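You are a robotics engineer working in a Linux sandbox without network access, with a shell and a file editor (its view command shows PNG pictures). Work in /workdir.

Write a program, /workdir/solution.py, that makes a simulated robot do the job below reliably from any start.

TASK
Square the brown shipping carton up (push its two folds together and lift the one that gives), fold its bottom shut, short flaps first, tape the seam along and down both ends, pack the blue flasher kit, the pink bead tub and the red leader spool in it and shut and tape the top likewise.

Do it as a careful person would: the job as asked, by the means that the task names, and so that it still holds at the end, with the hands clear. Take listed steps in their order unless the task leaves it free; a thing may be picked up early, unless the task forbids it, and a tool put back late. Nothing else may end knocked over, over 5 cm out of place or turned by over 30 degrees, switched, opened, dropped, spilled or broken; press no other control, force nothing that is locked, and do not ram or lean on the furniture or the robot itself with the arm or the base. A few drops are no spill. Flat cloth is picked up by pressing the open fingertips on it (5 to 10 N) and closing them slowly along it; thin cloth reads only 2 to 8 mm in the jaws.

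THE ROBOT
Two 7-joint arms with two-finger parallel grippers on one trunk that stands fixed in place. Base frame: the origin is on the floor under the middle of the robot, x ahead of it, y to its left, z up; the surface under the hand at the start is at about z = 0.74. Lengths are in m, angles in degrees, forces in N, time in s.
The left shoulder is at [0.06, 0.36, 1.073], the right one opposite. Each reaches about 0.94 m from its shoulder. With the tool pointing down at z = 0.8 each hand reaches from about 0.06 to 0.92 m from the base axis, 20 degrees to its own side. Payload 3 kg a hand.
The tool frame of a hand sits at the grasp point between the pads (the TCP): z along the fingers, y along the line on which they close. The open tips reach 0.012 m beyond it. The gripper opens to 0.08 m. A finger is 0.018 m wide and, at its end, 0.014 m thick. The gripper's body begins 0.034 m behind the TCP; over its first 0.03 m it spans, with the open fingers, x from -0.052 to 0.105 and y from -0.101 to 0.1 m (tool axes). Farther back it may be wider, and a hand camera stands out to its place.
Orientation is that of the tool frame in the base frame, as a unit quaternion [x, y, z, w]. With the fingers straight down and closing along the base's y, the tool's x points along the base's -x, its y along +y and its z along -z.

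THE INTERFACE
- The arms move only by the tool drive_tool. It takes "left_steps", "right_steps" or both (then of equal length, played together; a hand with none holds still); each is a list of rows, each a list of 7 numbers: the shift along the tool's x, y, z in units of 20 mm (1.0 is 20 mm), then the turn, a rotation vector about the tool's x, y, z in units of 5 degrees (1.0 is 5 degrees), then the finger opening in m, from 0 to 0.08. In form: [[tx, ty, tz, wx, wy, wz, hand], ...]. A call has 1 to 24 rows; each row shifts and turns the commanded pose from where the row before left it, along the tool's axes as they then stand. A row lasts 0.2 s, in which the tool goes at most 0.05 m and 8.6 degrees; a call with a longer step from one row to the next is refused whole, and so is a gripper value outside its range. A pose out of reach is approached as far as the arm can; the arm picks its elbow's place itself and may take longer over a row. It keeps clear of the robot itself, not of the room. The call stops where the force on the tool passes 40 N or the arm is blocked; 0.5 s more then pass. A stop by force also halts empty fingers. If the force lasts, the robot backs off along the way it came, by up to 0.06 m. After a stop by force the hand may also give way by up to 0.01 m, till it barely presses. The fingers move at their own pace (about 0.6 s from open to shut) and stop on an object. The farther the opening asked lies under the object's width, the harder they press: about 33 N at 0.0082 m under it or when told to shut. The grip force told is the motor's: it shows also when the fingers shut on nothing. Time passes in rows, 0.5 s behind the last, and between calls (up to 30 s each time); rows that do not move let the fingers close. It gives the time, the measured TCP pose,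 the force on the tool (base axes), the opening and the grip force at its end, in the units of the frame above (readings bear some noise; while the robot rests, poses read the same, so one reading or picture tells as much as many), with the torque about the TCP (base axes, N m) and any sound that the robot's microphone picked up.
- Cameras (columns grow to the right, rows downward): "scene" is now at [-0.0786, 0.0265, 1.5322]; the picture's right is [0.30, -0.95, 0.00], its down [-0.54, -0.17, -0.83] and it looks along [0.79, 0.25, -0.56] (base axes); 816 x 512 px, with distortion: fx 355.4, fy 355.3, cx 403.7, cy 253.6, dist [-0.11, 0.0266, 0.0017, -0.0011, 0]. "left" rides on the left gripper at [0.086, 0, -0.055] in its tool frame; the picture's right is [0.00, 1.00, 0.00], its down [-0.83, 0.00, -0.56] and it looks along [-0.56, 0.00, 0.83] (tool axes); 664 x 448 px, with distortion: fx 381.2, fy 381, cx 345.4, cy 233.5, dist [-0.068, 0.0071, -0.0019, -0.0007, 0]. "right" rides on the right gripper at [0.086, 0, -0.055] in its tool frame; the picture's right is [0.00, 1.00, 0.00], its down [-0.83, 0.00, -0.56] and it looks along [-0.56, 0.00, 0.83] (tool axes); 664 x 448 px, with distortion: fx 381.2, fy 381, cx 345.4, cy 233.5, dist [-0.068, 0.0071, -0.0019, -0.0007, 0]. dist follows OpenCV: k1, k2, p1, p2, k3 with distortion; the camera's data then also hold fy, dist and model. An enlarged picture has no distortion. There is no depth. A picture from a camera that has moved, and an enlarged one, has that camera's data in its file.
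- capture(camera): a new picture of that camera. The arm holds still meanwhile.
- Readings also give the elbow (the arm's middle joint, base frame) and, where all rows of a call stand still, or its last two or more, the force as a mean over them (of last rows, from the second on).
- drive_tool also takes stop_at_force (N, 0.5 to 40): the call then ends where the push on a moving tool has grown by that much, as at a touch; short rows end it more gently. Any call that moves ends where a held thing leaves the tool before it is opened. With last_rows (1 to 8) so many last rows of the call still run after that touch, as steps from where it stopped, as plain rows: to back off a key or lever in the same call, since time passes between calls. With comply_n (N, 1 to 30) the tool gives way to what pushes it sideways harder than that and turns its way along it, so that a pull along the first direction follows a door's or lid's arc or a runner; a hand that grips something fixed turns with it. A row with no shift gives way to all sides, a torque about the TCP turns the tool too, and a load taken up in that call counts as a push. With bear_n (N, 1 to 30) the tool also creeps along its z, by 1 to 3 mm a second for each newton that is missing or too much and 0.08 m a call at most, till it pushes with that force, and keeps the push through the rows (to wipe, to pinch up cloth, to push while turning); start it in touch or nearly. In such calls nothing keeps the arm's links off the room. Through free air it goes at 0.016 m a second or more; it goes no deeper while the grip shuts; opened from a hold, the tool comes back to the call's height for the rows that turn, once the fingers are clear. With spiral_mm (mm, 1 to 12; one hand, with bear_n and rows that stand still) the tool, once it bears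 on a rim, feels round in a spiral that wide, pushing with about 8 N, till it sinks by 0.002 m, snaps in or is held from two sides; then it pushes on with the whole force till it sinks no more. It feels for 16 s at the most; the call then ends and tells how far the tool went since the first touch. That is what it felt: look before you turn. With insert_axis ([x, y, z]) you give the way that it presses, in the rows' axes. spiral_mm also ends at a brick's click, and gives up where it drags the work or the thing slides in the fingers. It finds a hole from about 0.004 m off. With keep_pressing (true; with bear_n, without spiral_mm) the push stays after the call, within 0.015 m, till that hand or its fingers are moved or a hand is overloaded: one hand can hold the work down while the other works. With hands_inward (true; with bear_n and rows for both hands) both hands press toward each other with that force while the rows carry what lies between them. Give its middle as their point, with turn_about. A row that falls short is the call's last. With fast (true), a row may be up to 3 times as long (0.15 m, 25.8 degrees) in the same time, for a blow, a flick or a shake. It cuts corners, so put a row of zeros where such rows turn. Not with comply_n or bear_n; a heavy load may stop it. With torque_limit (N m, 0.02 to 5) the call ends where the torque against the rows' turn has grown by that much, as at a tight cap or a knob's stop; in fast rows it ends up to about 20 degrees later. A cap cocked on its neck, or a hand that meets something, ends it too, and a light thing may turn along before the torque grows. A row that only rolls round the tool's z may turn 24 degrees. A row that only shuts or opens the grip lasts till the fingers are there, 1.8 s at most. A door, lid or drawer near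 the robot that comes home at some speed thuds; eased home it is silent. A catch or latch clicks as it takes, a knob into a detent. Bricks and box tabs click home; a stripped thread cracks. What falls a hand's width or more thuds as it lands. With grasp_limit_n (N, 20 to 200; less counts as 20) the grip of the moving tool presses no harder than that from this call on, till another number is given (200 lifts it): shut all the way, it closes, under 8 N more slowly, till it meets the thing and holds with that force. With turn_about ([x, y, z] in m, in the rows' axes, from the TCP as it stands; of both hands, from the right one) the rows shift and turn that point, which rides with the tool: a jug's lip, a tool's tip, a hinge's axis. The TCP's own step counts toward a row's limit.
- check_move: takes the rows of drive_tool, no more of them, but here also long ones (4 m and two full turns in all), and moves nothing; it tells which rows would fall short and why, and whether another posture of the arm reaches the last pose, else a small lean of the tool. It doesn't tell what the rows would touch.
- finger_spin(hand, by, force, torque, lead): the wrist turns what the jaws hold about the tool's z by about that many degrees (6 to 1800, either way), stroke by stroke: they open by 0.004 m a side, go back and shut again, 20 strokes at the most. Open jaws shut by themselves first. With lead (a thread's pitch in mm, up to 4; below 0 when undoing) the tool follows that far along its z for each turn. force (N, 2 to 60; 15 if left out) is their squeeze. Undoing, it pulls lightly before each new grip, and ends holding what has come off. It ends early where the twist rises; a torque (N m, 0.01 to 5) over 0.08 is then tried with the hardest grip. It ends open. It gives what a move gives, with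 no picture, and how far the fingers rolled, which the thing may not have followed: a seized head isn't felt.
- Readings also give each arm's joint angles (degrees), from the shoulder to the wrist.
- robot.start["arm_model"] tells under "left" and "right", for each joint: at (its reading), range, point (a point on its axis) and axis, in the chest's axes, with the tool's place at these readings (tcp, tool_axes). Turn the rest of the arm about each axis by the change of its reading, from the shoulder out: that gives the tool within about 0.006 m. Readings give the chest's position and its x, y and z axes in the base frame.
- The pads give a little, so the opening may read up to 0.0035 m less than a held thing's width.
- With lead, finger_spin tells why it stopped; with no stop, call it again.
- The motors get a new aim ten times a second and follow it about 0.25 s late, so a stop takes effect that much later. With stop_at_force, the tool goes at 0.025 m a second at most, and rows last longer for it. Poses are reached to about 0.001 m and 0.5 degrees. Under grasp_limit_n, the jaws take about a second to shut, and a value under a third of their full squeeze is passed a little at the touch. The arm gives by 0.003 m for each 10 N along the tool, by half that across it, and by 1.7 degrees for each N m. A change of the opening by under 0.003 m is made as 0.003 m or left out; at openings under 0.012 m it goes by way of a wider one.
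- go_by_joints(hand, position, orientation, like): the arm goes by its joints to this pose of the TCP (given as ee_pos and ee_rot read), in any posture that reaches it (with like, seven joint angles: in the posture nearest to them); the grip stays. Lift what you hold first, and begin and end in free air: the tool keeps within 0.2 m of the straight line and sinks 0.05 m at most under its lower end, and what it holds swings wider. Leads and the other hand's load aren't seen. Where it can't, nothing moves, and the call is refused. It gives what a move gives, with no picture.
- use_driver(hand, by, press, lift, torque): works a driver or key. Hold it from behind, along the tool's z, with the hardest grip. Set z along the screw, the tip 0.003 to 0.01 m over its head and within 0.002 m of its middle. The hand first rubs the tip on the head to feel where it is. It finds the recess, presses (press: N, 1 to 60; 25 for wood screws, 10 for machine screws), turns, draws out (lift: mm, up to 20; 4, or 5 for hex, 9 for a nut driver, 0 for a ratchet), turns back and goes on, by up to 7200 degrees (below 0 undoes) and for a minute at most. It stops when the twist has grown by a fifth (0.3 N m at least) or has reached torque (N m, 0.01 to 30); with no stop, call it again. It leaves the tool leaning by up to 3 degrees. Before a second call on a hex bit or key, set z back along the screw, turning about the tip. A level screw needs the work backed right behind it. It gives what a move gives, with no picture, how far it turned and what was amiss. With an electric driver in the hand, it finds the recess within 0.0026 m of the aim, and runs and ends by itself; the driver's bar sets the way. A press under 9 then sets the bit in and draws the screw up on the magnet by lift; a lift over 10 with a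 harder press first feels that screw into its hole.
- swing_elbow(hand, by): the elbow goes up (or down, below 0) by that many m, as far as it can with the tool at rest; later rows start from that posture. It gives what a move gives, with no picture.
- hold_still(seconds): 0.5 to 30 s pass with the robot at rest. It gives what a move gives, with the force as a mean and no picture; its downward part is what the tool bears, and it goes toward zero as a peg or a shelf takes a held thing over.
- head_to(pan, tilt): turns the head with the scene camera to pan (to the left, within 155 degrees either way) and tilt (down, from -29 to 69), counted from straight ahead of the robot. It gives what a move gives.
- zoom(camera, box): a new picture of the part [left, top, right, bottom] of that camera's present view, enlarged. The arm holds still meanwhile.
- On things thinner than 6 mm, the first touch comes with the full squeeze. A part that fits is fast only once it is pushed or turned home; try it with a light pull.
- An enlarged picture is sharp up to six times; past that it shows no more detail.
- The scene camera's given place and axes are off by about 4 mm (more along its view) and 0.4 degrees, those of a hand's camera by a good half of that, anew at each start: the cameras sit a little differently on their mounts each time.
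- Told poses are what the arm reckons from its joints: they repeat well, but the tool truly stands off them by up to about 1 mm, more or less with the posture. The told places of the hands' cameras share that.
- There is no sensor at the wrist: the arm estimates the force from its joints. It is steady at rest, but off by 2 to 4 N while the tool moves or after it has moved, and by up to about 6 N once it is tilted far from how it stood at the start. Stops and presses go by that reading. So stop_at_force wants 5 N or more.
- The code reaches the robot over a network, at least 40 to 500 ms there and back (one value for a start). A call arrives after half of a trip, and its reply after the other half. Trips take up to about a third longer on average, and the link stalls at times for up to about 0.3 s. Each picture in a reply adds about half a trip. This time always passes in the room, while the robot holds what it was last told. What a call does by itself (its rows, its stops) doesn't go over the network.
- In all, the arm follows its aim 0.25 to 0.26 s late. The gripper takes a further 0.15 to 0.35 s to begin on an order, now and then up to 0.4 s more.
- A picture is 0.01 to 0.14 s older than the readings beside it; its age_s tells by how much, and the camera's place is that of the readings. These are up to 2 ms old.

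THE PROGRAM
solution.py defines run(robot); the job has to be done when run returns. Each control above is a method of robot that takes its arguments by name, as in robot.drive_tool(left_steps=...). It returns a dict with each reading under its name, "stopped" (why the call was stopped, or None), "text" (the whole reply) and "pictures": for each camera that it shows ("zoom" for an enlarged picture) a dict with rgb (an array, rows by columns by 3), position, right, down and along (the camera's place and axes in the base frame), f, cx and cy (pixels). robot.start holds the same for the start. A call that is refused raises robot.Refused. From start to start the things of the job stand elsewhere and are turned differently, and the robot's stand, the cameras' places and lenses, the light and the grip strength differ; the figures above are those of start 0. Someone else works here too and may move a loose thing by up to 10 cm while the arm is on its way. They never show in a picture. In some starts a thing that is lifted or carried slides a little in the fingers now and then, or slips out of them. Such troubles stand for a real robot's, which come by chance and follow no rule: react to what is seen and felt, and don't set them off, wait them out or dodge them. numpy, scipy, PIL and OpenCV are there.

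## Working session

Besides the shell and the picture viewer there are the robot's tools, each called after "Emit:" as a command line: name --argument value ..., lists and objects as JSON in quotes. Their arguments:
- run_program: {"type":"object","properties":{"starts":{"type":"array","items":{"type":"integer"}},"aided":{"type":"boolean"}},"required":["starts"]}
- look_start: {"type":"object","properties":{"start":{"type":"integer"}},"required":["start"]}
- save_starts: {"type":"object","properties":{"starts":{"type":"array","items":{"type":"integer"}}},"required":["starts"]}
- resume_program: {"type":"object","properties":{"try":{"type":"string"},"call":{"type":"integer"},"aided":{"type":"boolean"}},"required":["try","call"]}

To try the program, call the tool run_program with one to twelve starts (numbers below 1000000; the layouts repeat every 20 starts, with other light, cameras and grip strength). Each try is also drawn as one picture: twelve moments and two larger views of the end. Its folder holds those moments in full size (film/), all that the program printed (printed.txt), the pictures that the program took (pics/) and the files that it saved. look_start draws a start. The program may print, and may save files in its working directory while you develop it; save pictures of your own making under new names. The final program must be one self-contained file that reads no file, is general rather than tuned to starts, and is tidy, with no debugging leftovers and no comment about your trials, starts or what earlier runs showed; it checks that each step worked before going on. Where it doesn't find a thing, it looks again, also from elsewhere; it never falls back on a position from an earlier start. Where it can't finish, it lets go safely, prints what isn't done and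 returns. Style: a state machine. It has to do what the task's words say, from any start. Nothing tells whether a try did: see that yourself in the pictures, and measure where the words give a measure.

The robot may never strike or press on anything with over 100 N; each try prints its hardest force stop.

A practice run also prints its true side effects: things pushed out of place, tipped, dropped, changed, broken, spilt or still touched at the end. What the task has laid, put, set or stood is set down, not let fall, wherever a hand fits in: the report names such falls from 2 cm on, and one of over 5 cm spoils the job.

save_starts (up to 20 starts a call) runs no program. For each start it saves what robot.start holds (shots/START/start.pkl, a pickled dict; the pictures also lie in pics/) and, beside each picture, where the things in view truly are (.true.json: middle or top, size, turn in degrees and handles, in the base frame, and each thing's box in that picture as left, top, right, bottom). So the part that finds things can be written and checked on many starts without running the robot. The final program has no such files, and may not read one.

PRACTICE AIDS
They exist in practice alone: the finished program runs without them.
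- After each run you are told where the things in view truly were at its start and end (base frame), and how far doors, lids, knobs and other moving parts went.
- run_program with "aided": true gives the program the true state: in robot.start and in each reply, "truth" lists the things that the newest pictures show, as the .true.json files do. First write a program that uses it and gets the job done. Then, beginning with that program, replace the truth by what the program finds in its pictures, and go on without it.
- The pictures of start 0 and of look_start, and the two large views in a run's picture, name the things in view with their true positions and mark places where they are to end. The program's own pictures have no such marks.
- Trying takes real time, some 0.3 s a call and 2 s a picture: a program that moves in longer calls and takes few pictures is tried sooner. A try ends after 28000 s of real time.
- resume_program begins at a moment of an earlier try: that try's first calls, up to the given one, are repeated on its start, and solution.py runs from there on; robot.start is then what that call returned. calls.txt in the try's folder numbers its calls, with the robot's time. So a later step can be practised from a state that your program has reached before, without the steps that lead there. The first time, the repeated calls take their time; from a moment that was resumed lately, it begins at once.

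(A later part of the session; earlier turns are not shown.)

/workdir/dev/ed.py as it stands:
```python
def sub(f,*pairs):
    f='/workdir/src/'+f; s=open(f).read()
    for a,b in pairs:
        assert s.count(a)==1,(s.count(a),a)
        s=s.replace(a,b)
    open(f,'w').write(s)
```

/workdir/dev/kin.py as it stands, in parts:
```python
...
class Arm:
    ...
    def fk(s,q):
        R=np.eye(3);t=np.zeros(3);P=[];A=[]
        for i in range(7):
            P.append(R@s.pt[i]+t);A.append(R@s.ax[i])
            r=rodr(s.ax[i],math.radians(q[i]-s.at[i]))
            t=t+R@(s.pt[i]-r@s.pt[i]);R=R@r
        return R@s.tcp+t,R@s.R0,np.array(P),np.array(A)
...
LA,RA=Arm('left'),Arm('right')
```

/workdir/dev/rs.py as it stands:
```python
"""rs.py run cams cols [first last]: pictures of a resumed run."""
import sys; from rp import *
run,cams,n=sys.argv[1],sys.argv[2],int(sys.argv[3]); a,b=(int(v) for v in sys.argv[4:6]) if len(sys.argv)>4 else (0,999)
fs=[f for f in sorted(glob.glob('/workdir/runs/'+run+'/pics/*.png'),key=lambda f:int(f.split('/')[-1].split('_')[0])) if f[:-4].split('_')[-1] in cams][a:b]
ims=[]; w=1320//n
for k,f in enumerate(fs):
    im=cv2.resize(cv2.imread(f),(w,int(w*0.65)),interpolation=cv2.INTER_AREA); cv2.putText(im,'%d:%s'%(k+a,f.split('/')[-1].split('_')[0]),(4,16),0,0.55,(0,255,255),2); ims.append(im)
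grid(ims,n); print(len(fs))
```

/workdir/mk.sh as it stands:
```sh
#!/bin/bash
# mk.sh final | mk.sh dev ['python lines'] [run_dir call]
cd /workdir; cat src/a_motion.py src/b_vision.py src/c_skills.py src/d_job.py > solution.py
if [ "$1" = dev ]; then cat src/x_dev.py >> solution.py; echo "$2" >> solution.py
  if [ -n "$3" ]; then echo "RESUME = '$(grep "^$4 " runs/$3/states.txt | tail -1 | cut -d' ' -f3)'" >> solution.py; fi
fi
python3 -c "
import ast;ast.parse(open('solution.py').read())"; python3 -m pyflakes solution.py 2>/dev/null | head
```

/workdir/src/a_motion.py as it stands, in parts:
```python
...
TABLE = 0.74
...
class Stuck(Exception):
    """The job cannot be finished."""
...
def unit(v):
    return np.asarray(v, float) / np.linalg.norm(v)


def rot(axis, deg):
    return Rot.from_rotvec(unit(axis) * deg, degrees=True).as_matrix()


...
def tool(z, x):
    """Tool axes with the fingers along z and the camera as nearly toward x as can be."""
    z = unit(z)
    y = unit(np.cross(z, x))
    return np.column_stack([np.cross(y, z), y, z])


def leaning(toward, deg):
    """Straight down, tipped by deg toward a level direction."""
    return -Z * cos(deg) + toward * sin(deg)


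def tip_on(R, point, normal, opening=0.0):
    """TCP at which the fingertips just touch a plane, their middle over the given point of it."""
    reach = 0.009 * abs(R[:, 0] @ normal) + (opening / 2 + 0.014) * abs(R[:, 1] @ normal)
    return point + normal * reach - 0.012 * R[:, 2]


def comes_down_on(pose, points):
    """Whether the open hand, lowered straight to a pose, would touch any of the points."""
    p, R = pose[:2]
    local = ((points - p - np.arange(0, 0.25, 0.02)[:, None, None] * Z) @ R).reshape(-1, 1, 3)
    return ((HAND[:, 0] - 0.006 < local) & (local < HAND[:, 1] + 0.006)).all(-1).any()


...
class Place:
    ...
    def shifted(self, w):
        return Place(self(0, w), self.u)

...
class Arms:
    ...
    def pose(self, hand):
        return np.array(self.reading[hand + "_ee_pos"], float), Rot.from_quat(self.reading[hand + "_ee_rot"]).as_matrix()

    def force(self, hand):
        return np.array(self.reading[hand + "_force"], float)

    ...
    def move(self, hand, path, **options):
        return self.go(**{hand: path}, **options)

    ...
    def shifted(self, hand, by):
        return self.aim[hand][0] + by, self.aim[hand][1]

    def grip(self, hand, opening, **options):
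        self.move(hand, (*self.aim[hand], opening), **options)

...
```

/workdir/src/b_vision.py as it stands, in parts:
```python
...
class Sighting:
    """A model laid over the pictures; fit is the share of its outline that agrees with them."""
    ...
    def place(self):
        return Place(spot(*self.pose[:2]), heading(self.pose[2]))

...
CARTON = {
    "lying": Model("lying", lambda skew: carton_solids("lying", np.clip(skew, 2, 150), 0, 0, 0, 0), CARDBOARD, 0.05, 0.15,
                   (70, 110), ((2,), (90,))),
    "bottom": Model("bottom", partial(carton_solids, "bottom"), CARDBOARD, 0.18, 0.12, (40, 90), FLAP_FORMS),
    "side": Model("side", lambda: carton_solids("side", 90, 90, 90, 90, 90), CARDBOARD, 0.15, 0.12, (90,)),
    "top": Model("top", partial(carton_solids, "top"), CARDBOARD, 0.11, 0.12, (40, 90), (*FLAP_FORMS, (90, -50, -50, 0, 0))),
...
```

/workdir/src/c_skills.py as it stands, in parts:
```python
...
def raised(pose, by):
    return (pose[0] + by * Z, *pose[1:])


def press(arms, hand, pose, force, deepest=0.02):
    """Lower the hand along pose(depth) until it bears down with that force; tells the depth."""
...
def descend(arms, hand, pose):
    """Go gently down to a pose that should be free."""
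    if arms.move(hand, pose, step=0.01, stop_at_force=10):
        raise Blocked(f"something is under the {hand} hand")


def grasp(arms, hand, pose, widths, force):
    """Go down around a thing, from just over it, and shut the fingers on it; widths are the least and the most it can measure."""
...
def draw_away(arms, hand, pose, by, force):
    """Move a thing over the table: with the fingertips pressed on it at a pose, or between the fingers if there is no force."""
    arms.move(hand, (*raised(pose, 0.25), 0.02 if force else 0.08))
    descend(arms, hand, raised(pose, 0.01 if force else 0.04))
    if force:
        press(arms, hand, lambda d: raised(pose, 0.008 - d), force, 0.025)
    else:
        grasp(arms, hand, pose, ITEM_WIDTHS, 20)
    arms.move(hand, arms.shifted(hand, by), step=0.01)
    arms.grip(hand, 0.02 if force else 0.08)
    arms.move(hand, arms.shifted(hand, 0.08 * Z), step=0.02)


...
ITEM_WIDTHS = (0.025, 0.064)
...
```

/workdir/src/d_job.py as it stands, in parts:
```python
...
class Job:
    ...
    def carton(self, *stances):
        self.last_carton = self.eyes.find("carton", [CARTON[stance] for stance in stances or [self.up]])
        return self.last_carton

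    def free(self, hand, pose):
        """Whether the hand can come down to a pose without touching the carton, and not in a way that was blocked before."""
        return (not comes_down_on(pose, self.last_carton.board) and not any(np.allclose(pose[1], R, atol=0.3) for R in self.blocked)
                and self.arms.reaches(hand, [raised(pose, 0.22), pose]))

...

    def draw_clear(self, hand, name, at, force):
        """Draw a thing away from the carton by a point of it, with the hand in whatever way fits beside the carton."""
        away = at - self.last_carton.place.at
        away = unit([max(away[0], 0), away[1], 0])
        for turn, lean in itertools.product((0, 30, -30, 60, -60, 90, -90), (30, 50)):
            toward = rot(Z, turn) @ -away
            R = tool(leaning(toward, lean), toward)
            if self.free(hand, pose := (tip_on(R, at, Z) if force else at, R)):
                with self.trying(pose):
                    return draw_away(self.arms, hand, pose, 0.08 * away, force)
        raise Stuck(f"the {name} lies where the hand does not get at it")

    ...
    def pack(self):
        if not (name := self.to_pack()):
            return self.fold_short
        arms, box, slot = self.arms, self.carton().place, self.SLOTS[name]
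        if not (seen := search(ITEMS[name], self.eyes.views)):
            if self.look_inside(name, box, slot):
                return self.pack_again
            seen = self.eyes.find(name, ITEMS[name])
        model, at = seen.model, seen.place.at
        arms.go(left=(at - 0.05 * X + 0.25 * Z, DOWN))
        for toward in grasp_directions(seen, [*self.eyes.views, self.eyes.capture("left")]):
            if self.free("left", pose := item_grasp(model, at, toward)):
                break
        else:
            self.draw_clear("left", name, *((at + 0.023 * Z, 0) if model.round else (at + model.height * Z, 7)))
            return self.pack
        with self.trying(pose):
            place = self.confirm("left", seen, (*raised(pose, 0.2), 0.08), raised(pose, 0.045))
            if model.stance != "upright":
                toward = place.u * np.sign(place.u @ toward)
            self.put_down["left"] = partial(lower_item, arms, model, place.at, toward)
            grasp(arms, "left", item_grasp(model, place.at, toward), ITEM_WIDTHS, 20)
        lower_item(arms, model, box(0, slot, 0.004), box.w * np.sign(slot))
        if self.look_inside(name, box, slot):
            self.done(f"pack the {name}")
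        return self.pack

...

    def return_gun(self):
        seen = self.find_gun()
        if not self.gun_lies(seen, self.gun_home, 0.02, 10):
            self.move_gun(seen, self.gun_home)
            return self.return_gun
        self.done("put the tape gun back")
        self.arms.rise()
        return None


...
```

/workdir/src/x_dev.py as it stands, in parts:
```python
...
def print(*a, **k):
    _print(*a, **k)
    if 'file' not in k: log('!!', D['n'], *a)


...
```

```bash
cd /workdir; sed -E 's/C\[[^]]*\] y-?[0-9]+ t[0-9]+( [a-z]+=-?[0-9]+)*//; s/gun\[.*//; s/\/filmed:[0-9]+//' runs/092_start21/log.txt | cut -c1-250
```

```text
  bench [ 0.29  -0.795  0.093]
  true kit[0.636, 0.156, 0.755] y-96 t0  tub[0.511, 0.186, 0.757] y-106 t0 spool[0.403, 0.175, 0.756] y-90 t0 
-- pack top call 3 t 471
  seen 6 top [ 427 -184   92   90  -51  -50    1    1] 0.95 2s
  seen 6 flat [640 155  84] 0.92 1s
  close 12 flat [639 152  84] 0.89 kit[0.636, 0.156, 0.755] y-96 t0  tub[0.511, 0.186, 0.757] y-106 t0 spool[0.403, 0.175, 0.756] y-90 t0 
  stop 20 pack:1524/lower_item:1703/lower_item:1161 stopped in row 23 (left hand): the force on the tool changed by as much as was asked; the commanded pose now l [] [-1.  0.  1.] [-1. -2. -1.] [0.407 0.051 0.763] [ 0.45  -0.477  1.15 ]
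  stop 23 pack:1524/lower_item:1704 stopped in row 18 (left hand): the force on the tool passed its limit at 88 N (the readings are from after the [] [-1.  0.  6.] [-2. -1. -2.] [0.417 0.118 0.788] [ 0.45  -0.477  1.15 ]
!! 23 pack: stopped in row 18 (left hand): the force on the tool passed its limit at 88 N (the readings are from after the stop); the commanded pose is now the measured one
  true kit[0.415, 0.052, 0.755] y3 t0  tub[0.504, 0.187, 0.757] y-118 t0 spool[0.405, 0.175, 0.756] y-90 t0 
-- pack top call 26 t 518
  seen 31 top [ 427 -184   92   90  -51  -50    1    1] 0.95 2s
  seen 31 flat [419  51 182] 0.96 1s
  close 37 flat [418  53 182] 0.88 kit[0.415, 0.052, 0.755] y3 t0  tub[0.504, 0.187, 0.757] y-118 t0 spool[0.405, 0.175, 0.756] y-90 t0 
  stop 45 pack:1524/lower_item:1706/lower_item:1161 stopped in row 23 (left hand): the force on the tool changed by as much as was asked; the commanded pose now l [] [-0.  2.  2.] [-2.  0. -2.] [ 0.419 -0.185  0.768] [ 0.45  -0.477  1.15 ]
  inside 49 ('flat', array([ 0.426, -0.185,  0.747]), 'u -0.001 w -0.001') kit[0.423, -0.184, 0.759] y3 t0  tub[0.504, 0.187, 0.757] y-118 t0 spool[0.405, 0.175, 0.756] y-90 t0 
  true kit[0.423, -0.184, 0.759] y3 t0  tub[0.504, 0.187, 0.757] y-118 t0 spool[0.405, 0.175, 0.756] y-90 t0 
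-- pack top call 49 t 563
  seen 54 top [ 429 -185   92   90  -51  -50    1    0] 0.94 2s
  seen 54 upright [507 187  12] 0.84 0s
  close 60 upright [508 188   9] 0.89 kit[0.423, -0.184, 0.759] y3 t0  tub[0.504, 0.187, 0.757] y-118 t0 spool[0.405, 0.175, 0.756] y-90 t0 
!! 72 pack: set down beside the carton for the test
  true kit[0.423, -0.187, 0.759] y3 t0  tub[0.411, -0.041, 0.757] y-24 t0 spool[0.405, 0.175, 0.756] y-90 t0 
-- pack top call 75 t 610
  seen 80 top [ 429 -188   92   90  -51  -50    2    1] 0.95 2s
  seen 80 upright [414 -45   8] 0.87 0s
!! 82 Giving up: the pink bead tub lies where the hand does not get at it
  true kit[0.423, -0.187, 0.759] y3 t0  tub[0.411, -0.041, 0.757] y-24 t0 spool[0.405, 0.175, 0.756] y-90 t0 
-- return_gun top call 85 t 623
  close 87 flat [1172 -389   11] 0.00 kit[0.423, -0.187, 0.759] y3 t0  tub[0.411, -0.041, 0.757] y-24 t0 spool[0.405, 0.175, 0.756] y-90 t0 
  seen 87 flat [ 445 -662   26] 0.67 1s
     89 return_gun:1552/move_gun:1320/right_gun:1336/confirm:1291  [-2. -1. -2.] g0 [-40  -3   7 128 -14  62 -52]
     90 return_gun:1552/move_gun:1320/right_gun:1336/confirm:1292/descend:744  [-2.  0. -0.] g0 [-40   3   6 132 -17  54 -50]
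  close 91 flat [ 444 -663   26] 0.33 kit[0.423, -0.187, 0.759] y3 t0  tub[0.411, -0.041, 0.757] y-24 t0 spool[0.405, 0.175, 0.756] y-90 t0 
!! 91 return_gun: the thing is no longer where it was
  true kit[0.423, -0.187, 0.759] y3 t0  tub[0.411, -0.041, 0.757] y-24 t0 spool[0.405, 0.175, 0.756] y-90 t0 
-- return_gun top call 94 t 637
  close 96 flat [ 443 -661   22] 0.36 kit[0.423, -0.187, 0.759] y3 t0  tub[0.411, -0.041, 0.757] y-24 t0 spool[0.405, 0.175, 0.756] y-90 t0 
  seen 96 flat [ 436 -635  -20] 0.74 1s
  close 99 flat [ 436 -636  -20] 0.81 kit[0.423, -0.187, 0.759] y3 t0  tub[0.411, -0.041, 0.757] y-24 t0 spool[0.405, 0.175, 0.756] y-90 t0 
     105 return_gun:1552/move_gun:1323/lay_gun:1030  [-3.  0. -5.] g39 [-32  25  27 152  26 -13 -46]
     106 return_gun:1552/move_gun:1323/lay_gun:1032  [-2. -1. -6.] g39 [-32  28  27 152  25 -16 -46]
!! 106 return_gun:1552/move_gun:1323/lay_gun:1032 SAID the right forearm leant on something, up to 18 N
     107 return_gun:1552/move_gun:1323/lay_gun:1033/grip:256  [-2.  1. -1.] g0 [-31  28  27 151  26 -15 -46]
!! 107 return_gun:1552/move_gun:1323/lay_gun:1033/grip:256 SAID the right forearm leant on something, up to 43 N
!! 107 return_gun:1552/move_gun:1323/lay_gun:1033/grip:256 SAID hardest press of base, trunk or arm so far: 43 N
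  stop 107 return_gun:1552/move_gun:1323/lay_gun:1033/grip:256 stopped in row 1 (right hand): the arm was blocked (forearm on something outside); the commanded pose is now t [] [-1. -1.  1.] [-2.  1. -1.] [ 0.364 -0.045  1.091] [ 0.508 -0.414  0.77 ]
!! 107 return_gun: stopped in row 1 (right hand): the arm was blocked (forearm on something outside); the commanded pose is now the measured one
!! 108 let_go:1238/withdraw:1255 SAID the right forearm leant on something, up to 12 N
!! 108 let_go:1238/withdraw:1255 SAID hardest press of base, trunk or arm so far: 43 N
!! 109 let_go:1238/withdraw:1255 SAID the right forearm leant on something, up to 10 N
!! 109 let_go:1238/withdraw:1255 SAID hardest press of base, trunk or arm so far: 43 N
!! 110 let_go:1238/withdraw:1256/rise:267 SAID hardest press of base, trunk or arm so far: 43 N
  true kit[0.425, -0.187, 0.759] y3 t0  tub[0.411, -0.041, 0.757] y-24 t0 spool[0.405, 0.175, 0.756] y-90 t0 
-- return_gun top call 110 t 663
!! 111 return_gun:1550/find_gun:1300 SAID hardest press of base, trunk or arm so far: 43 N
  close 112 flat [ 758 -643  -35] 0.00 kit[0.425, -0.187, 0.759] y3 t0  tub[0.411, -0.041, 0.757] y-24 t0 spool[0.405, 0.175, 0.756] y-90 t0 
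  seen 112 None 1s
!! 113 return_gun:1550/find_gun:1303/find:707/look:696/rise:267 SAID hardest press of base, trunk or arm so far: 43 N
!! 114 return_gun:1550/find_gun:1303/find:707/look:698/stand_back:691/go_by_joints:285 SAID hardest press of base, trunk or arm so far: 43 N
!! 115 return_gun:1550/find_gun:1303/find:707/look:698/stand_back:691/go_by_joints:285 SAID hardest press of base, trunk or arm so far: 43 N
  seen 118 flat [ 541 -389   11] 0.84 5s
!! 118 Not done: pack the pink bead tub; pack the red leader spool; fold the top shut; tape the top
  true kit[0.425, -0.187, 0.759] y3 t0  tub[0.411, -0.041, 0.757] y-24 t0 spool[0.405, 0.175, 0.756] y-90 t0 
```

```bash
cd /workdir; grep -h "return_gun.*lay_gun\|make_room.*lay_gun" runs/079*/log.txt runs/076*/log.txt runs/081*/log.txt | cut -c1-150 | awk 'NR%4==2' | head -20; grep -l "leant" runs/0[5-9]*/log.txt; cd dev; grep -n "^def \|^class " kin.py fake.py col.py | head -40; python3 rs.py 092_start21 left,right,zoom 4 36 60; ls ../runs/092_start21/film | head -20
```

```text
  stop 18 make_room:1194/move_gun:1175/lay_gun:958  ['right hand out of reach, approached as far as the arm can: row 5 (row 5: joint 4, 6 at its end (
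     22 make_room:1194/move_gun:1175/lay_gun:962  [-1. -1.  0.] g0 [-164   31  107  163  -61   22   19]
     21 make_room:1194/move_gun:1175/lay_gun:962  [-2.  1. -2.] g0 [-164   30  107  163  -60   21   18]
     21 make_room:1194/move_gun:1175/lay_gun:962  [ 1. -1.  2.] g0 [-85  -2  54 153  26  12 -36]
     20 make_room:1182/move_gun:1163/lay_gun:951  [ 2. -1.  0.] g0 [-157   26  106  161  -56   19   20]
     21 make_room:1182/move_gun:1163/lay_gun:951  [ 0. -0.  0.] g0 [-163   16  116  161  -29   12   -1]
     467 return_gun:1349/move_gun:1163/lay_gun:951  [-1.  1. -1.] g0 [-40  -5  35 156  31  13 -41]
     21 make_room:1182/move_gun:1163/lay_gun:951  [ 1. -1. -0.] g0 [-58  -6  21 156  33  13 -48]
     432 return_gun:1349/move_gun:1163/lay_gun:951  [-1. -2.  0.] g0 [-77 -17  70 154  60  26 -75]
     21 make_room:1182/move_gun:1163/lay_gun:951  [-2.  0. -1.] g0 [-62  -7  27 158  34  13 -47]
     431 return_gun:1349/move_gun:1163/lay_gun:951  [-1. -1. -1.] g0 [-148   18  124  164  -32   12   -1]
     21 make_room:1182/move_gun:1163/lay_gun:951  [2. 2. 1.] g0 [-158   21  110  161  -48   15   15]
     439 return_gun:1349/move_gun:1163/lay_gun:951  [ 2.  1. -1.] g0 [-44 -16  57 160  56  18 -58]
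     20 make_room:1182/move_gun:1163/lay_gun:951  [-0. -0. -0.] g0 [-163   20  115  162  -43   13   10]
     354 return_gun:1349/move_gun:1163/lay_gun:951  [ 1.  0. -0.] g0 [-53 -27  63 163  69  26 -64]
     21 make_room:1195/move_gun:1176/lay_gun:962/filmed:1487  [-0.  0. -1.] g0 [-62   7  26 143   8  13 -24]
runs/092_start21/log.txt
kin.py:6:def rodr(a,t):
kin.py:9:class Arm:
fake.py:6:class Fake:
fake.py:65:def _swing(s,hand,by):
col.py:2:def _box(lo,hi,s=0.004):
col.py:6:def hand(gap=0):
col.py:14:def sd(P,c,R,h):
col.py:17:def plates(H,ang):
col.py:27:def check(p,R,gap,pl,lim=0.012):
col.py:36:def hh(A,B,lim=0.03):
00_0s.png
01_28s.png
02_54s.png
03_90s.png
04_121s.png
05_155s.png
06_197s.png
07_245s.png
08_312s.png
09_449s.png
10_558s.png
11_673s.pngTraceback (most recent call last):
  File "/workdir/dev/rs.py", line 8, in <module>
    grid(ims,n); print(len(fs))
    ~~~~^^^^^^^
  File "/workdir/dev/rp.py", line 28, in grid
    cv2.imwrite(out,np.vstack([np.hstack(ims[k:k+n]) for k in range(0,len(ims),n)]))
                    ~~~~~~~~~^^^^^^^^^^^^^^^^^^^^^^^^^^^^^^^^^^^^^^^^^^^^^^^^^^^^^^
    return _nx.concatenate(arrs, 0, dtype=dtype, casting=casting)
           ~~~~~~~~~~~~~~~^^^^^^^^^^^^^^^^^^^^^^^^^^^^^^^^^^^^^^^
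ValueError: need at least one array to concatenate
```

View /workdir/runs/092_start21/film.png

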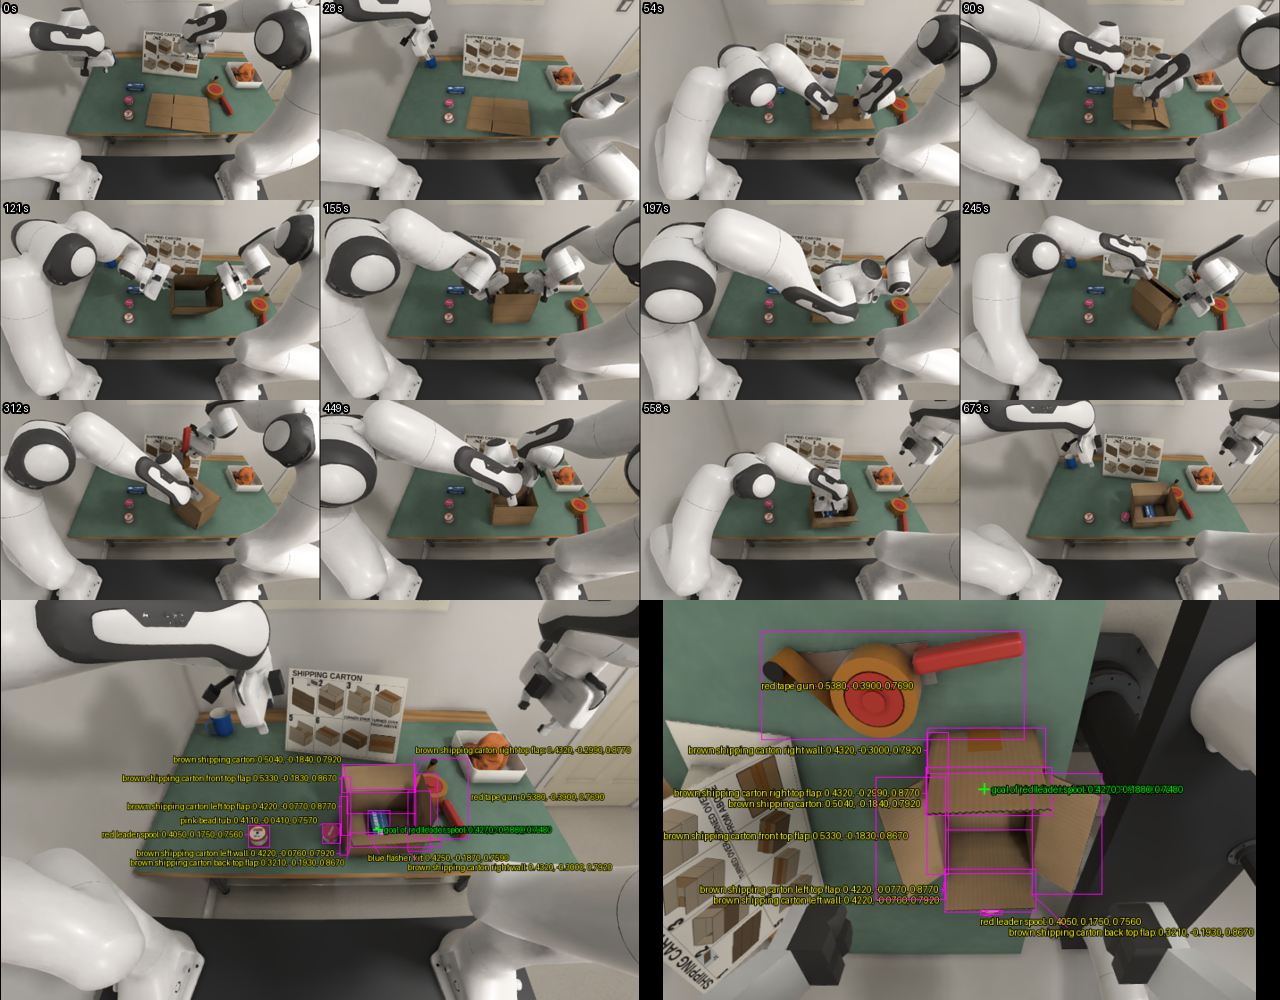

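```bash
cd /workdir/dev; cat kin.py | head -40; sed -n 1,80p fake.py; grep -n "return_gun" ../runs/092_start21/log.txt | sed -n 1,14p | cut -c1-140; sed -n 325,342p ../runs/092_start21/calls.txt | cut -c1-150
```

```text
import pickle, sys
sys.path.insert(0,'/workdir/dev')
from base import *
S=pickle.load(open('/workdir/shots/0/start.pkl','rb'))
CH=np.array([0,0,1.0731])
def rodr(a,t):
    K=np.array([[0,-a[2],a[1]],[a[2],0,-a[0]],[-a[1],a[0],0]])
    return np.eye(3)+math.sin(t)*K+(1-math.cos(t))*K@K
class Arm:
    def __init__(s,h):
        m=S['arm_model'][h]; s.at=np.array(m['at']); s.rng=np.array(m['range']); s.pt=np.array(m['point'])+CH
        s.ax=np.array([unit(a) for a in m['axis']]); s.tcp=np.array(m['tcp'])+CH; s.R0=np.array(m['tool_axes']).T
    def fk(s,q):
        R=np.eye(3);t=np.zeros(3);P=[];A=[]
        for i in range(7):
            P.append(R@s.pt[i]+t);A.append(R@s.ax[i])
            r=rodr(s.ax[i],math.radians(q[i]-s.at[i]))
            t=t+R@(s.pt[i]-r@s.pt[i]);R=R@r
        return R@s.tcp+t,R@s.R0,np.array(P),np.array(A)
    def ik(s,p,R,q0,it=60,centre=0.05):
        q=np.array(q0,float); mid=s.rng.mean(1); half=(s.rng[:,1]-s.rng[:,0])/2
        for k in range(it):
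            x,Rx,P,A=s.fk(q)
            e=np.r_[p-x,0.3*Rot.from_matrix(R@Rx.T).as_rotvec()]
            J=np.vstack([np.cross(A,x-P).T,0.3*A.T])
            Ji=J.T@np.linalg.inv(J@J.T+1e-4*np.eye(6))
            g=-((q-mid)/half)**5*centre*10 if k<it-6 else np.zeros(7)
            d=Ji@e+(np.eye(7)-Ji@J)@g
            n=np.abs(d).max()
            if n>0.3:d*=0.3/n
            q=np.clip(q+np.degrees(d),s.rng[:,0],s.rng[:,1])
        x,Rx,P,A=s.fk(q)
        return q,np.linalg.norm(p-x),np.degrees(Rot.from_matrix(R@Rx.T).magnitude()),P
    def follow(s,poses,q0,verbose=True,n=6):
        q=np.array(q0,float);out=[]
        for p,R,*_ in poses:
            x,Rx,_,_=s.fk(q); rv=Rot.from_matrix(R@Rx.T).as_rotvec(); worst=999
            for k in range(1,n+1):
                q,e,a,P=s.ik(x+(p-x)*k/n,Rot.from_rotvec(rv*k/n).as_matrix()@Rx,q,it=14)
                worst=min(worst,np.minimum(q-s.rng[:,0],s.rng[:,1]-q).min())
import sys; sys.path.insert(0,'/workdir/dev')
import numpy as np, math
from scipy.spatial.transform import Rotation as Rot
from kin import LA,RA
ARM={'left':LA,'right':RA}
class Fake:
    W=0.3; centre=0.0
    def __init__(s,ql,qr):
        s.q={'left':np.array(ql,float),'right':np.array(qr,float)}; s.aim={h:ARM[h].fk(s.q[h])[:2] for h in ARM}
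        s.open={'left':0.08,'right':0.08}; s.trace=[]; s.t=0; s.start=s.reply()
    def reply(s,text=''):
        r={'stopped':None,'text':text,'t':s.t}
        for h in ARM:
            p,R,P,_=ARM[h].fk(s.q[h])
            r.update({h+'_ee_pos':p,h+'_ee_rot':Rot.from_matrix(R).as_quat(),h+'_force':np.zeros(3),h+'_torque':np.zeros(3),h+'_gripper_width':s.open[h],h+'_grip_force':0,h+'_joint angles':list(s.q[h].round(1)),h+'_elbow':P[3]})
        return r
    def step(s,h,p,R):
        A=ARM[h]; q=s.q[h]
        for k in range(5):
            x,Rx,P,ax=A.fk(q)
            e=np.r_[p-x,s.W*Rot.from_matrix(R@Rx.T).as_rotvec()]
            if np.abs(e).max()<2e-4: break
            J=np.vstack([np.cross(ax,x-P).T,s.W*ax.T])
            for _ in range(2):
                d=J.T@np.linalg.solve(J@J.T+1e-4*np.eye(6),e)
                n=np.abs(d).max()
                if n>0.3:d*=0.3/n
                over=(q+np.degrees(d)<A.rng[:,0])|(q+np.degrees(d)>A.rng[:,1])
                if not over.any(): break
                J=J*~over
            q=np.clip(q+np.degrees(d),A.rng[:,0],A.rng[:,1])
        s.q[h]=q; x,Rx,P,_=A.fk(q)
        return np.linalg.norm(p-x)+0.1*Rot.from_matrix(R@Rx.T).magnitude()
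    def drive_tool(s,left_steps=None,right_steps=None,**kw):
        rows={h:r for h,r in (('left',left_steps),('right',right_steps)) if r}; bad=''
        for k in range(len(next(iter(rows.values())))):
            for h,r in rows.items():
                p,R=s.aim[h]; r=np.array(r[k]); assert np.linalg.norm(r[:3])<=2.5 and np.linalg.norm(r[3:6])<=1.72,r
                s.aim[h]=(p+R@r[:3]*0.02,R@Rot.from_rotvec(r[3:6]*5,degrees=True).as_matrix()); s.open[h]=r[6]
                if s.step(h,*s.aim[h])>0.003: bad=h+' out of reach'
            s.trace.append({h:(s.q[h].copy(),s.open[h]) for h in ARM}); s.t+=0.2
        s.t+=0.7
        return s.reply(bad)
    def go_by_joints(s,hand,position,orientation,like):
        R=Rot.from_quat(orientation).as_matrix(); q0=s.q[hand]; s.q[hand]=np.array(like,float)
        for _ in range(5): s.step(hand,np.array(position),R)
        q1=s.q[hand]; s.aim[hand]=(np.array(position),R)
        for k in np.linspace(0,1,8):
            s.q[hand]=q0+(q1-q0)*k; s.trace.append({h:(s.q[h].copy(),s.open[h]) for h in ARM})
        s.t+=3
        return s.reply()
    def hold_still(s,seconds): s.t+=seconds; return s.reply()
if __name__=='__main__':
    np.set_printoptions(precision=1,suppress=True)
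    exec(open('/workdir/src/a_motion.py').read()); exec(open('/workdir/src/c_skills.py').read())
    f=Fake([-11.7,-15.5,29.8,122.6,18.5,68.6,-79.0],[-11.3,-16.9,-0.5,125.1,9.9,73.9,-104.7]); a=Arms(f)
    gun=Place(spot(0.625,-0.405),heading(7))
    list(take_gun(a,gun))
    for t in tape_seam(a,Place(spot(0.542,-0.129),heading(23)),0.1775): print(t[:5],f.q['left'],f.q['right'])
    put_gun_back(a,gun); print(f.q,'\n true [-34.3, 23.3, 79.8, 120.7, -20.2, 30.6, -12.6] [-20.9, 10.4, 13.6, 130.7, -3.7, 39.2, -11.7]')
    f=Fake([-27.9,14.4,72.1,121.4,-3.0,28.9,-24.4],[-20.9, 10.4, 13.6, 130.7, -3.7, 39.2, -11.7]); a=Arms(f)
    a.both(lambda s, _: (np.array([0.515, -0.134 + 0.29 * s, 1.15]), tool(leaning(-s * Y, 10), s * Y), 0.08), [0])
    for t in f.trace[::2]: print(t['left'][0],t['right'][0],LA.fk(t['left'][0])[2][3]*100)
    print('true row 10 [-82.2, 24.8, 116.8, 124.6, -14.3, 56.1, -42.2] [-22.3, -11.5, 11.6, 129.5, 10.4, 63.2, -81.3]',LA.fk([-82.2, 24.8, 116.8, 124.6, -14.3, 56.1, -42.2])[2][3]*100)
def _swing(s,hand,by):
    A=ARM[hand]; q=s.q[hand]; z0=A.fk(q)[2][3][2]
    for k in range(200):
        x,Rx,P,ax=A.fk(q); J=np.vstack([np.cross(ax,x-P).T,ax.T]); n=np.linalg.svd(J)[2][-1]
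        dz=A.fk(q+n)[2][3][2]-P[3][2]; n=n*np.sign(dz*by)
        s.q[hand]=q+2*n; s.step(hand,*s.aim[hand]); z=A.fk(s.q[hand])[2][3][2]
        if (z-P[3][2])*np.sign(by)<2e-5 or abs(z-z0)>abs(by): break
        q=s.q[hand]
        if k%3==0: s.trace.append({h:(s.q[h].copy(),s.open[h]) for h in ARM})
    s.swung=(z0,z,s.q[hand].copy()); return s.reply()
Fake.swing_elbow=_swing
29:-- return_gun top call 85 t 623
32:     89 return_gun:1552/move_gun:1320/right_gun:1336/confirm:1291/filmed:1680  [-2. -1. -2.] g0 [-40  -3   7 128 -14  62 -52]
33:     90 return_gun:1552/move_gun:1320/right_gun:1336/confirm:1292/descend:744/filmed:1680  [-2.  0. -0.] g0 [-40   3   6 132 -17  54 -50]
35:!! 91 return_gun: the thing is no longer where it was
37:-- return_gun top call 94 t 637
41:     105 return_gun:1552/move_gun:1323/lay_gun:1030/filmed:1680  [-3.  0. -5.] g39 [-32  25  27 152  26 -13 -46]
42:     106 return_gun:1552/move_gun:1323/lay_gun:1032/filmed:1680  [-2. -1. -6.] g39 [-32  28  27 152  25 -16 -46]
43:!! 106 return_gun:1552/move_gun:1323/lay_gun:1032/filmed:1680 SAID the right forearm leant on something, up to 18 N
44:     107 return_gun:1552/move_gun:1323/lay_gun:1033/grip:256/filmed:1680  [-2.  1. -1.] g0 [-31  28  27 151  26 -15 -46]
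45:!! 107 return_gun:1552/move_gun:1323/lay_gun:1033/grip:256/filmed:1680 SAID the right forearm leant on something, up to 43 N
46:!! 107 return_gun:1552/move_gun:1323/lay_gun:1033/grip:256/filmed:1680 SAID hardest press of base, trunk or arm so far: 43 N
47:  stop 107 return_gun:1552/move_gun:1323/lay_gun:1033/grip:256/filmed:1680 stopped in row 1 (right hand): the arm was blocked (forearm on
48:!! 107 return_gun: stopped in row 1 (right hand): the arm was blocked (forearm on something outside); the commanded pose is now the measu
55:-- return_gun top call 110 t 663
325 635.1 s drive_tool
326 636.1 s drive_tool
327 637.1 s drive_tool
328 638.4 s drive_tool
329 638.5 s capture
330 641.7 s drive_tool
331 646.0 s drive_tool
332 646.1 s capture
333 647.3 s drive_tool
334 649.5 s drive_tool
335 650.8 s drive_tool
336 652.1 s hold_still
337 653.1 s drive_tool
338 656.2 s drive_tool
339 657.6 s drive_tool
340 658.4 s drive_tool
341 659.6 s drive_tool
342 660.5 s drive_tool
```

```bash
cd /workdir/dev; python3 - <<'E'
from kin import *
np.set_printoptions(precision=3,suppress=True)
print(RA.rng)
for q in ([-32,28,27,152,25,-16,-46],[-40,-5,35,156,31,13,-41],[-40,3,6,132,-17,54,-50],[-164,31,107,163,-61,22,19],[-53,-27,63,163,69,26,-64]):
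    x,R,P,A=RA.fk(q); print(q,'tcp',x,'elbow',P[3],'wrist',P[4],P[5],P[6])
E
grep -n "GUN_HOLD\b" ../src/c_skills.py | head -3
```

```text
[[-164.  164.]
 [ -99.   99.]
 [-164.  164.]
 [   6.  174.]
 [-164.  164.]
 [ -33.  179.]
 [-209.  119.]]
[-32, 28, 27, 152, 25, -16, -46] tcp [ 0.503 -0.415  0.769] elbow [ 0.261 -0.441  1.318] wrist [ 0.371 -0.375  0.947] [ 0.371 -0.375  0.947] [ 0.473 -0.42   0.864]
[-40, -5, 35, 156, 31, 13, -41] tcp [ 0.503 -0.428  0.916] elbow [ 0.121 -0.349  1.394] wrist [ 0.372 -0.387  1.094] [ 0.372 -0.387  1.094] [ 0.474 -0.432  1.011]
[-40, 3, 6, 132, -17, 54, -50] tcp [ 0.445 -0.66   0.956] elbow [ 0.141 -0.417  1.384] wrist [ 0.415 -0.6    1.171] [ 0.415 -0.6    1.171] [ 0.469 -0.648  1.053]
[-164, 31, 107, 163, -61, 22, 19] tcp [ 0.354 -0.614  0.919] elbow [-0.055 -0.475  1.356] wrist [ 0.211 -0.589  1.091] [ 0.211 -0.589  1.091] [ 0.326 -0.602  1.014]
[-53, -27, 63, 163, 69, 26, -64] tcp [ 0.446 -0.367  0.921] elbow [ 0.052 -0.228  1.372] wrist [ 0.329 -0.312  1.105] [ 0.329 -0.312  1.105] [ 0.415 -0.374  1.016]
292:GUN_HOLD = tool(leaning(X, 18), -X)  # the handle rests against the hand camera, so that the nose cannot droop
297:    return gun(z=GUN_HEIGHT + z) + gun_axes(gun) @ GUN_GRIP, gun_axes(gun) @ GUN_HOLD
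360:        return box(OUT_L - along, aside, top + z) - G @ in_hand, rot(box.w, -twisted) @ G @ GUN_HOLD, 0.0
```

```bash
cd /workdir/dev; python3 - <<'E'
from ed import sub
sub('c_skills.py',('''    """Move a thing over the table: with the fingertips pressed on it at a pose, or between the fingers if there is no force."""
    arms.move(hand, (*raised(pose, 0.25), 0.02 if force else 0.08))
    descend(arms, hand, raised(pose, 0.01 if force else 0.04))
    if force:
        press(arms, hand, lambda d: raised(pose, 0.008 - d), force, 0.025)
    else:
        grasp(arms, hand, pose, ITEM_WIDTHS, 20)
    arms.move(hand, arms.shifted(hand, by), step=0.01)
    arms.grip(hand, 0.02 if force else 0.08)
''','''    """Move a thing over the table with the fingertips pressed on it at a pose."""
    arms.move(hand, (*raised(pose, 0.25), 0.004))
    descend(arms, hand, raised(pose, 0.01))
    press(arms, hand, lambda d: raised(pose, 0.008 - d), force, 0.025)
    arms.move(hand, arms.shifted(hand, by), step=0.01)
'''))
sub('d_job.py',('''    def draw_clear(self, hand, name, at, force):
        """Draw a thing away from the carton by a point of it, with the hand in whatever way fits beside the carton."""
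        away = at - self.last_carton.place.at
''','''    def draw_clear(self, hand, name, top, force):
        """Draw a thing away from the carton by its top, with the hand in whatever way fits beside the carton."""
        away = top - self.last_carton.place.at
'''),('''        for turn, lean in itertools.product((0, 30, -30, 60, -60, 90, -90), (30, 50)):
            toward = rot(Z, turn) @ -away
            R = tool(leaning(toward, lean), toward)
            if self.free(hand, pose := (tip_on(R, at, Z) if force else at, R)):
''','''        for turn, (lean, camera) in itertools.product((0, 15, -15, 35, -35, 60, -60, 90, -90), ((30, 1), (50, 1), (32, -1))):
            toward = rot(Z, turn) @ -away
            R = tool(leaning(toward, lean), camera * toward)
            if self.free(hand, pose := (tip_on(R, top, Z), R)):
'''),('''            self.draw_clear("left", name, *((at + 0.023 * Z, 0) if model.round else (at + model.height * Z, 7)))
''','''            self.draw_clear("left", name, at + model.height * Z, 7)
'''),('''    def return_gun(self):
''','''    def return_gun(self):
        if self.last_carton.place.at[1] < self.gun_home.at[1] + 0.24:
            raise Stuck("the carton stands too near the tape gun's place")
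'''))
E
python3 - <<'E'
from rp import *
from functools import partial
s=Sighting(CARTON['top'],np.array([.429,-.188,92,90,-51,-50,2,1]),1)
for at in ([.414,-.045],[.38,-.05],[.47,-.045],[.42,-.03]):
  top=np.array([*at,TABLE+0.034]); away=top-s.place.at; away=unit([max(away[0],0),away[1],0]); ok=[]
  for turn,(lean,c) in itertools.product((0,15,-15,35,-35,60,-60,90,-90),((30,1),(50,1),(32,-1))):
    t=rot(Z,turn)@-away; R=tool(leaning(t,lean),c*t)
    if not comes_down_on((tip_on(R,top,Z),R),s.board): ok.append((turn,lean,c))
  print(at,ok)
E
grep -n "^7[0-9] " ../runs/092_start21/states.txt | cut -c1-20; sed -n 305,312p ../runs/092_start21/calls.txt | cut -c1-80
```

```text
[0.414, -0.045] [(0, 50, 1), (0, 32, -1), (15, 50, 1), (15, 32, -1), (-15, 32, -1)]
[0.38, -0.05] [(0, 50, 1), (0, 32, -1), (15, 32, -1)]
[0.47, -0.045] [(0, 32, -1), (15, 50, 1), (15, 32, -1)]
[0.42, -0.03] [(0, 50, 1), (0, 32, -1), (15, 50, 1), (15, 32, -1), (-15, 50, 1), (-15, 32, -1), (35, 50, 1)]
4:75 pack gASVUQIAAA
305 605.6 s drive_tool
306 606.6 s drive_tool
307 607.8 s drive_tool
308 609.5 s drive_tool
309 613.2 s go_by_joints
310 614.1 s go_by_joints
311 614.1 s capture
312 614.2 s capture
```

```bash
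cd /workdir; ./mk.sh dev 'film("draw_clear"); STOP_AT=("fold_short","top")' 092_start21 75
```

```text
(no output)
```

Emit:
resume_program --try "092_start21" --call 308 --aided true

```text
start 21: the program ran to its end; ended at 919 s after 242 calls; force stops 1, the hardest at 88 N; side effects: none; picture: runs/093_start21/film.png
truly, at the start (base frame, m): brown shipping carton middle [0.445, -0.05, 0.742], turned -98.0 degrees; blue flasher kit middle [0.636, 0.156, 0.755], turned -96.0 degrees; brown shipping carton inside top [0.401, -0.044, 0.818], turned -98.0 degrees; pink bead tub middle [0.511, 0.186, 0.757], turned -106.0 degrees; red leader spool middle [0.403, 0.175, 0.756], turned -90.0 degrees; brown shipping carton back top flap middle [0.512, -0.211, 0.751], turned to 0.0 degrees (shut 90.0, open 0.0); carton leaflet middle [0.861, -0.101, 0.873], turned -100.0 degrees; red tape gun middle [0.54, -0.391, 0.769], turned 10.0 degrees; brown shipping carton front top flap middle [0.533, -0.063, 0.742], turned to 0.0 degrees (shut 90.0, open 0.0); brown shipping carton left top flap middle [0.534, -0.027, 0.748], turned to 0.0 degrees (shut 90.0, open 0.0); brown shipping carton back wall middle [0.424, -0.199, 0.751], turned to 178.0 degrees (shut 90.0, open 0.0); brown shipping carton left wall middle [0.45, -0.015, 0.748], turned to 2.0 degrees (shut 90.0, open 0.0); brown shipping carton back bottom flap middle [0.336, -0.186, 0.751], turned to 0.0 degrees (shut 90.0, open 0.0); brown shipping carton front bottom flap middle [0.357, -0.038, 0.742], turned to 0.0 degrees (shut 90.0, open 0.0); brown shipping carton left bottom flap middle [0.366, -0.003, 0.748], turned to 0.0 degrees (shut 90.0, open 0.0)
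truly, at the end (base frame, m): brown shipping carton middle [0.502, -0.185, 0.792], turned -87.0 degrees; blue flasher kit middle [0.423, -0.187, 0.759], turned 3.0 degrees; brown shipping carton inside top [0.426, -0.188, 0.748], turned -87.0 degrees; pink bead tub middle [0.406, 0.0, 0.757], turned -21.0 degrees; red leader spool middle [0.405, 0.175, 0.756], turned -90.0 degrees; brown shipping carton left top flap middle [0.42, -0.077, 0.877], turned to 0.9 degrees (shut 90.0, open 0.0); brown shipping carton left wall middle [0.42, -0.076, 0.792], turned to 90.0 degrees (shut 90.0, open 0.0); brown shipping carton right top flap middle [0.431, -0.3, 0.877], turned to 0.0 degrees (shut 90.0, open 0.0); brown shipping carton back top flap middle [0.319, -0.193, 0.867], turned to -50.7 degrees (shut 90.0, open 0.0); brown shipping carton front top flap middle [0.532, -0.183, 0.867], turned to -50.4 degrees (shut 90.0, open 0.0); brown shipping carton left bottom flap middle [0.422, -0.114, 0.746], turned to 89.9 degrees (shut 90.0, open 0.0); brown shipping carton back wall middle [0.349, -0.191, 0.792], turned to 90.0 degrees (shut 90.0, open 0.0)
truly, parts that move: brown shipping carton back top flap turns from 90 (shut) to 0 (open) degrees: 0 at the start, -50.9 to 0 on the way, -50.7 at the end; brown shipping carton front top flap turns from 90 (shut) to 0 (open) degrees: 0 at the start, -50.5 to 0 on the way, -50.4 at the end; brown shipping carton left top flap turns from 90 (shut) to 0 (open) degrees: 0 at the start, 0 to 0.9 on the way, 0.9 at the end; brown shipping carton back wall turns from 90 (shut) to 0 (open) degrees: 178 at the start, 90 to 178 on the way, 90 at the end; brown shipping carton left wall turns from 90 (shut) to 0 (open) degrees: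 2 at the start, 2 to 90 on the way, 90 at the end; brown shipping carton back bottom flap turns from 90 (shut) to 0 (open) degrees: 0 at the start, 0 to 90.2 on the way, 90.2 at the end; brown shipping carton front bottom flap turns from 90 (shut) to 0 (open) degrees: 0 at the start, 0 to 90.2 on the way, 90.2 at the end; brown shipping carton left bottom flap turns from 90 (shut) to 0 (open) degrees: 0 at the start, 0 to 89.9 on the way, 89.9 at the end
Giving up: pack keeps failing
Giving up: the carton stands too near the tape gun's place
Not done: pack the pink bead tub; pack the red leader spool; fold the top shut; tape the top; put the tape gun back
```

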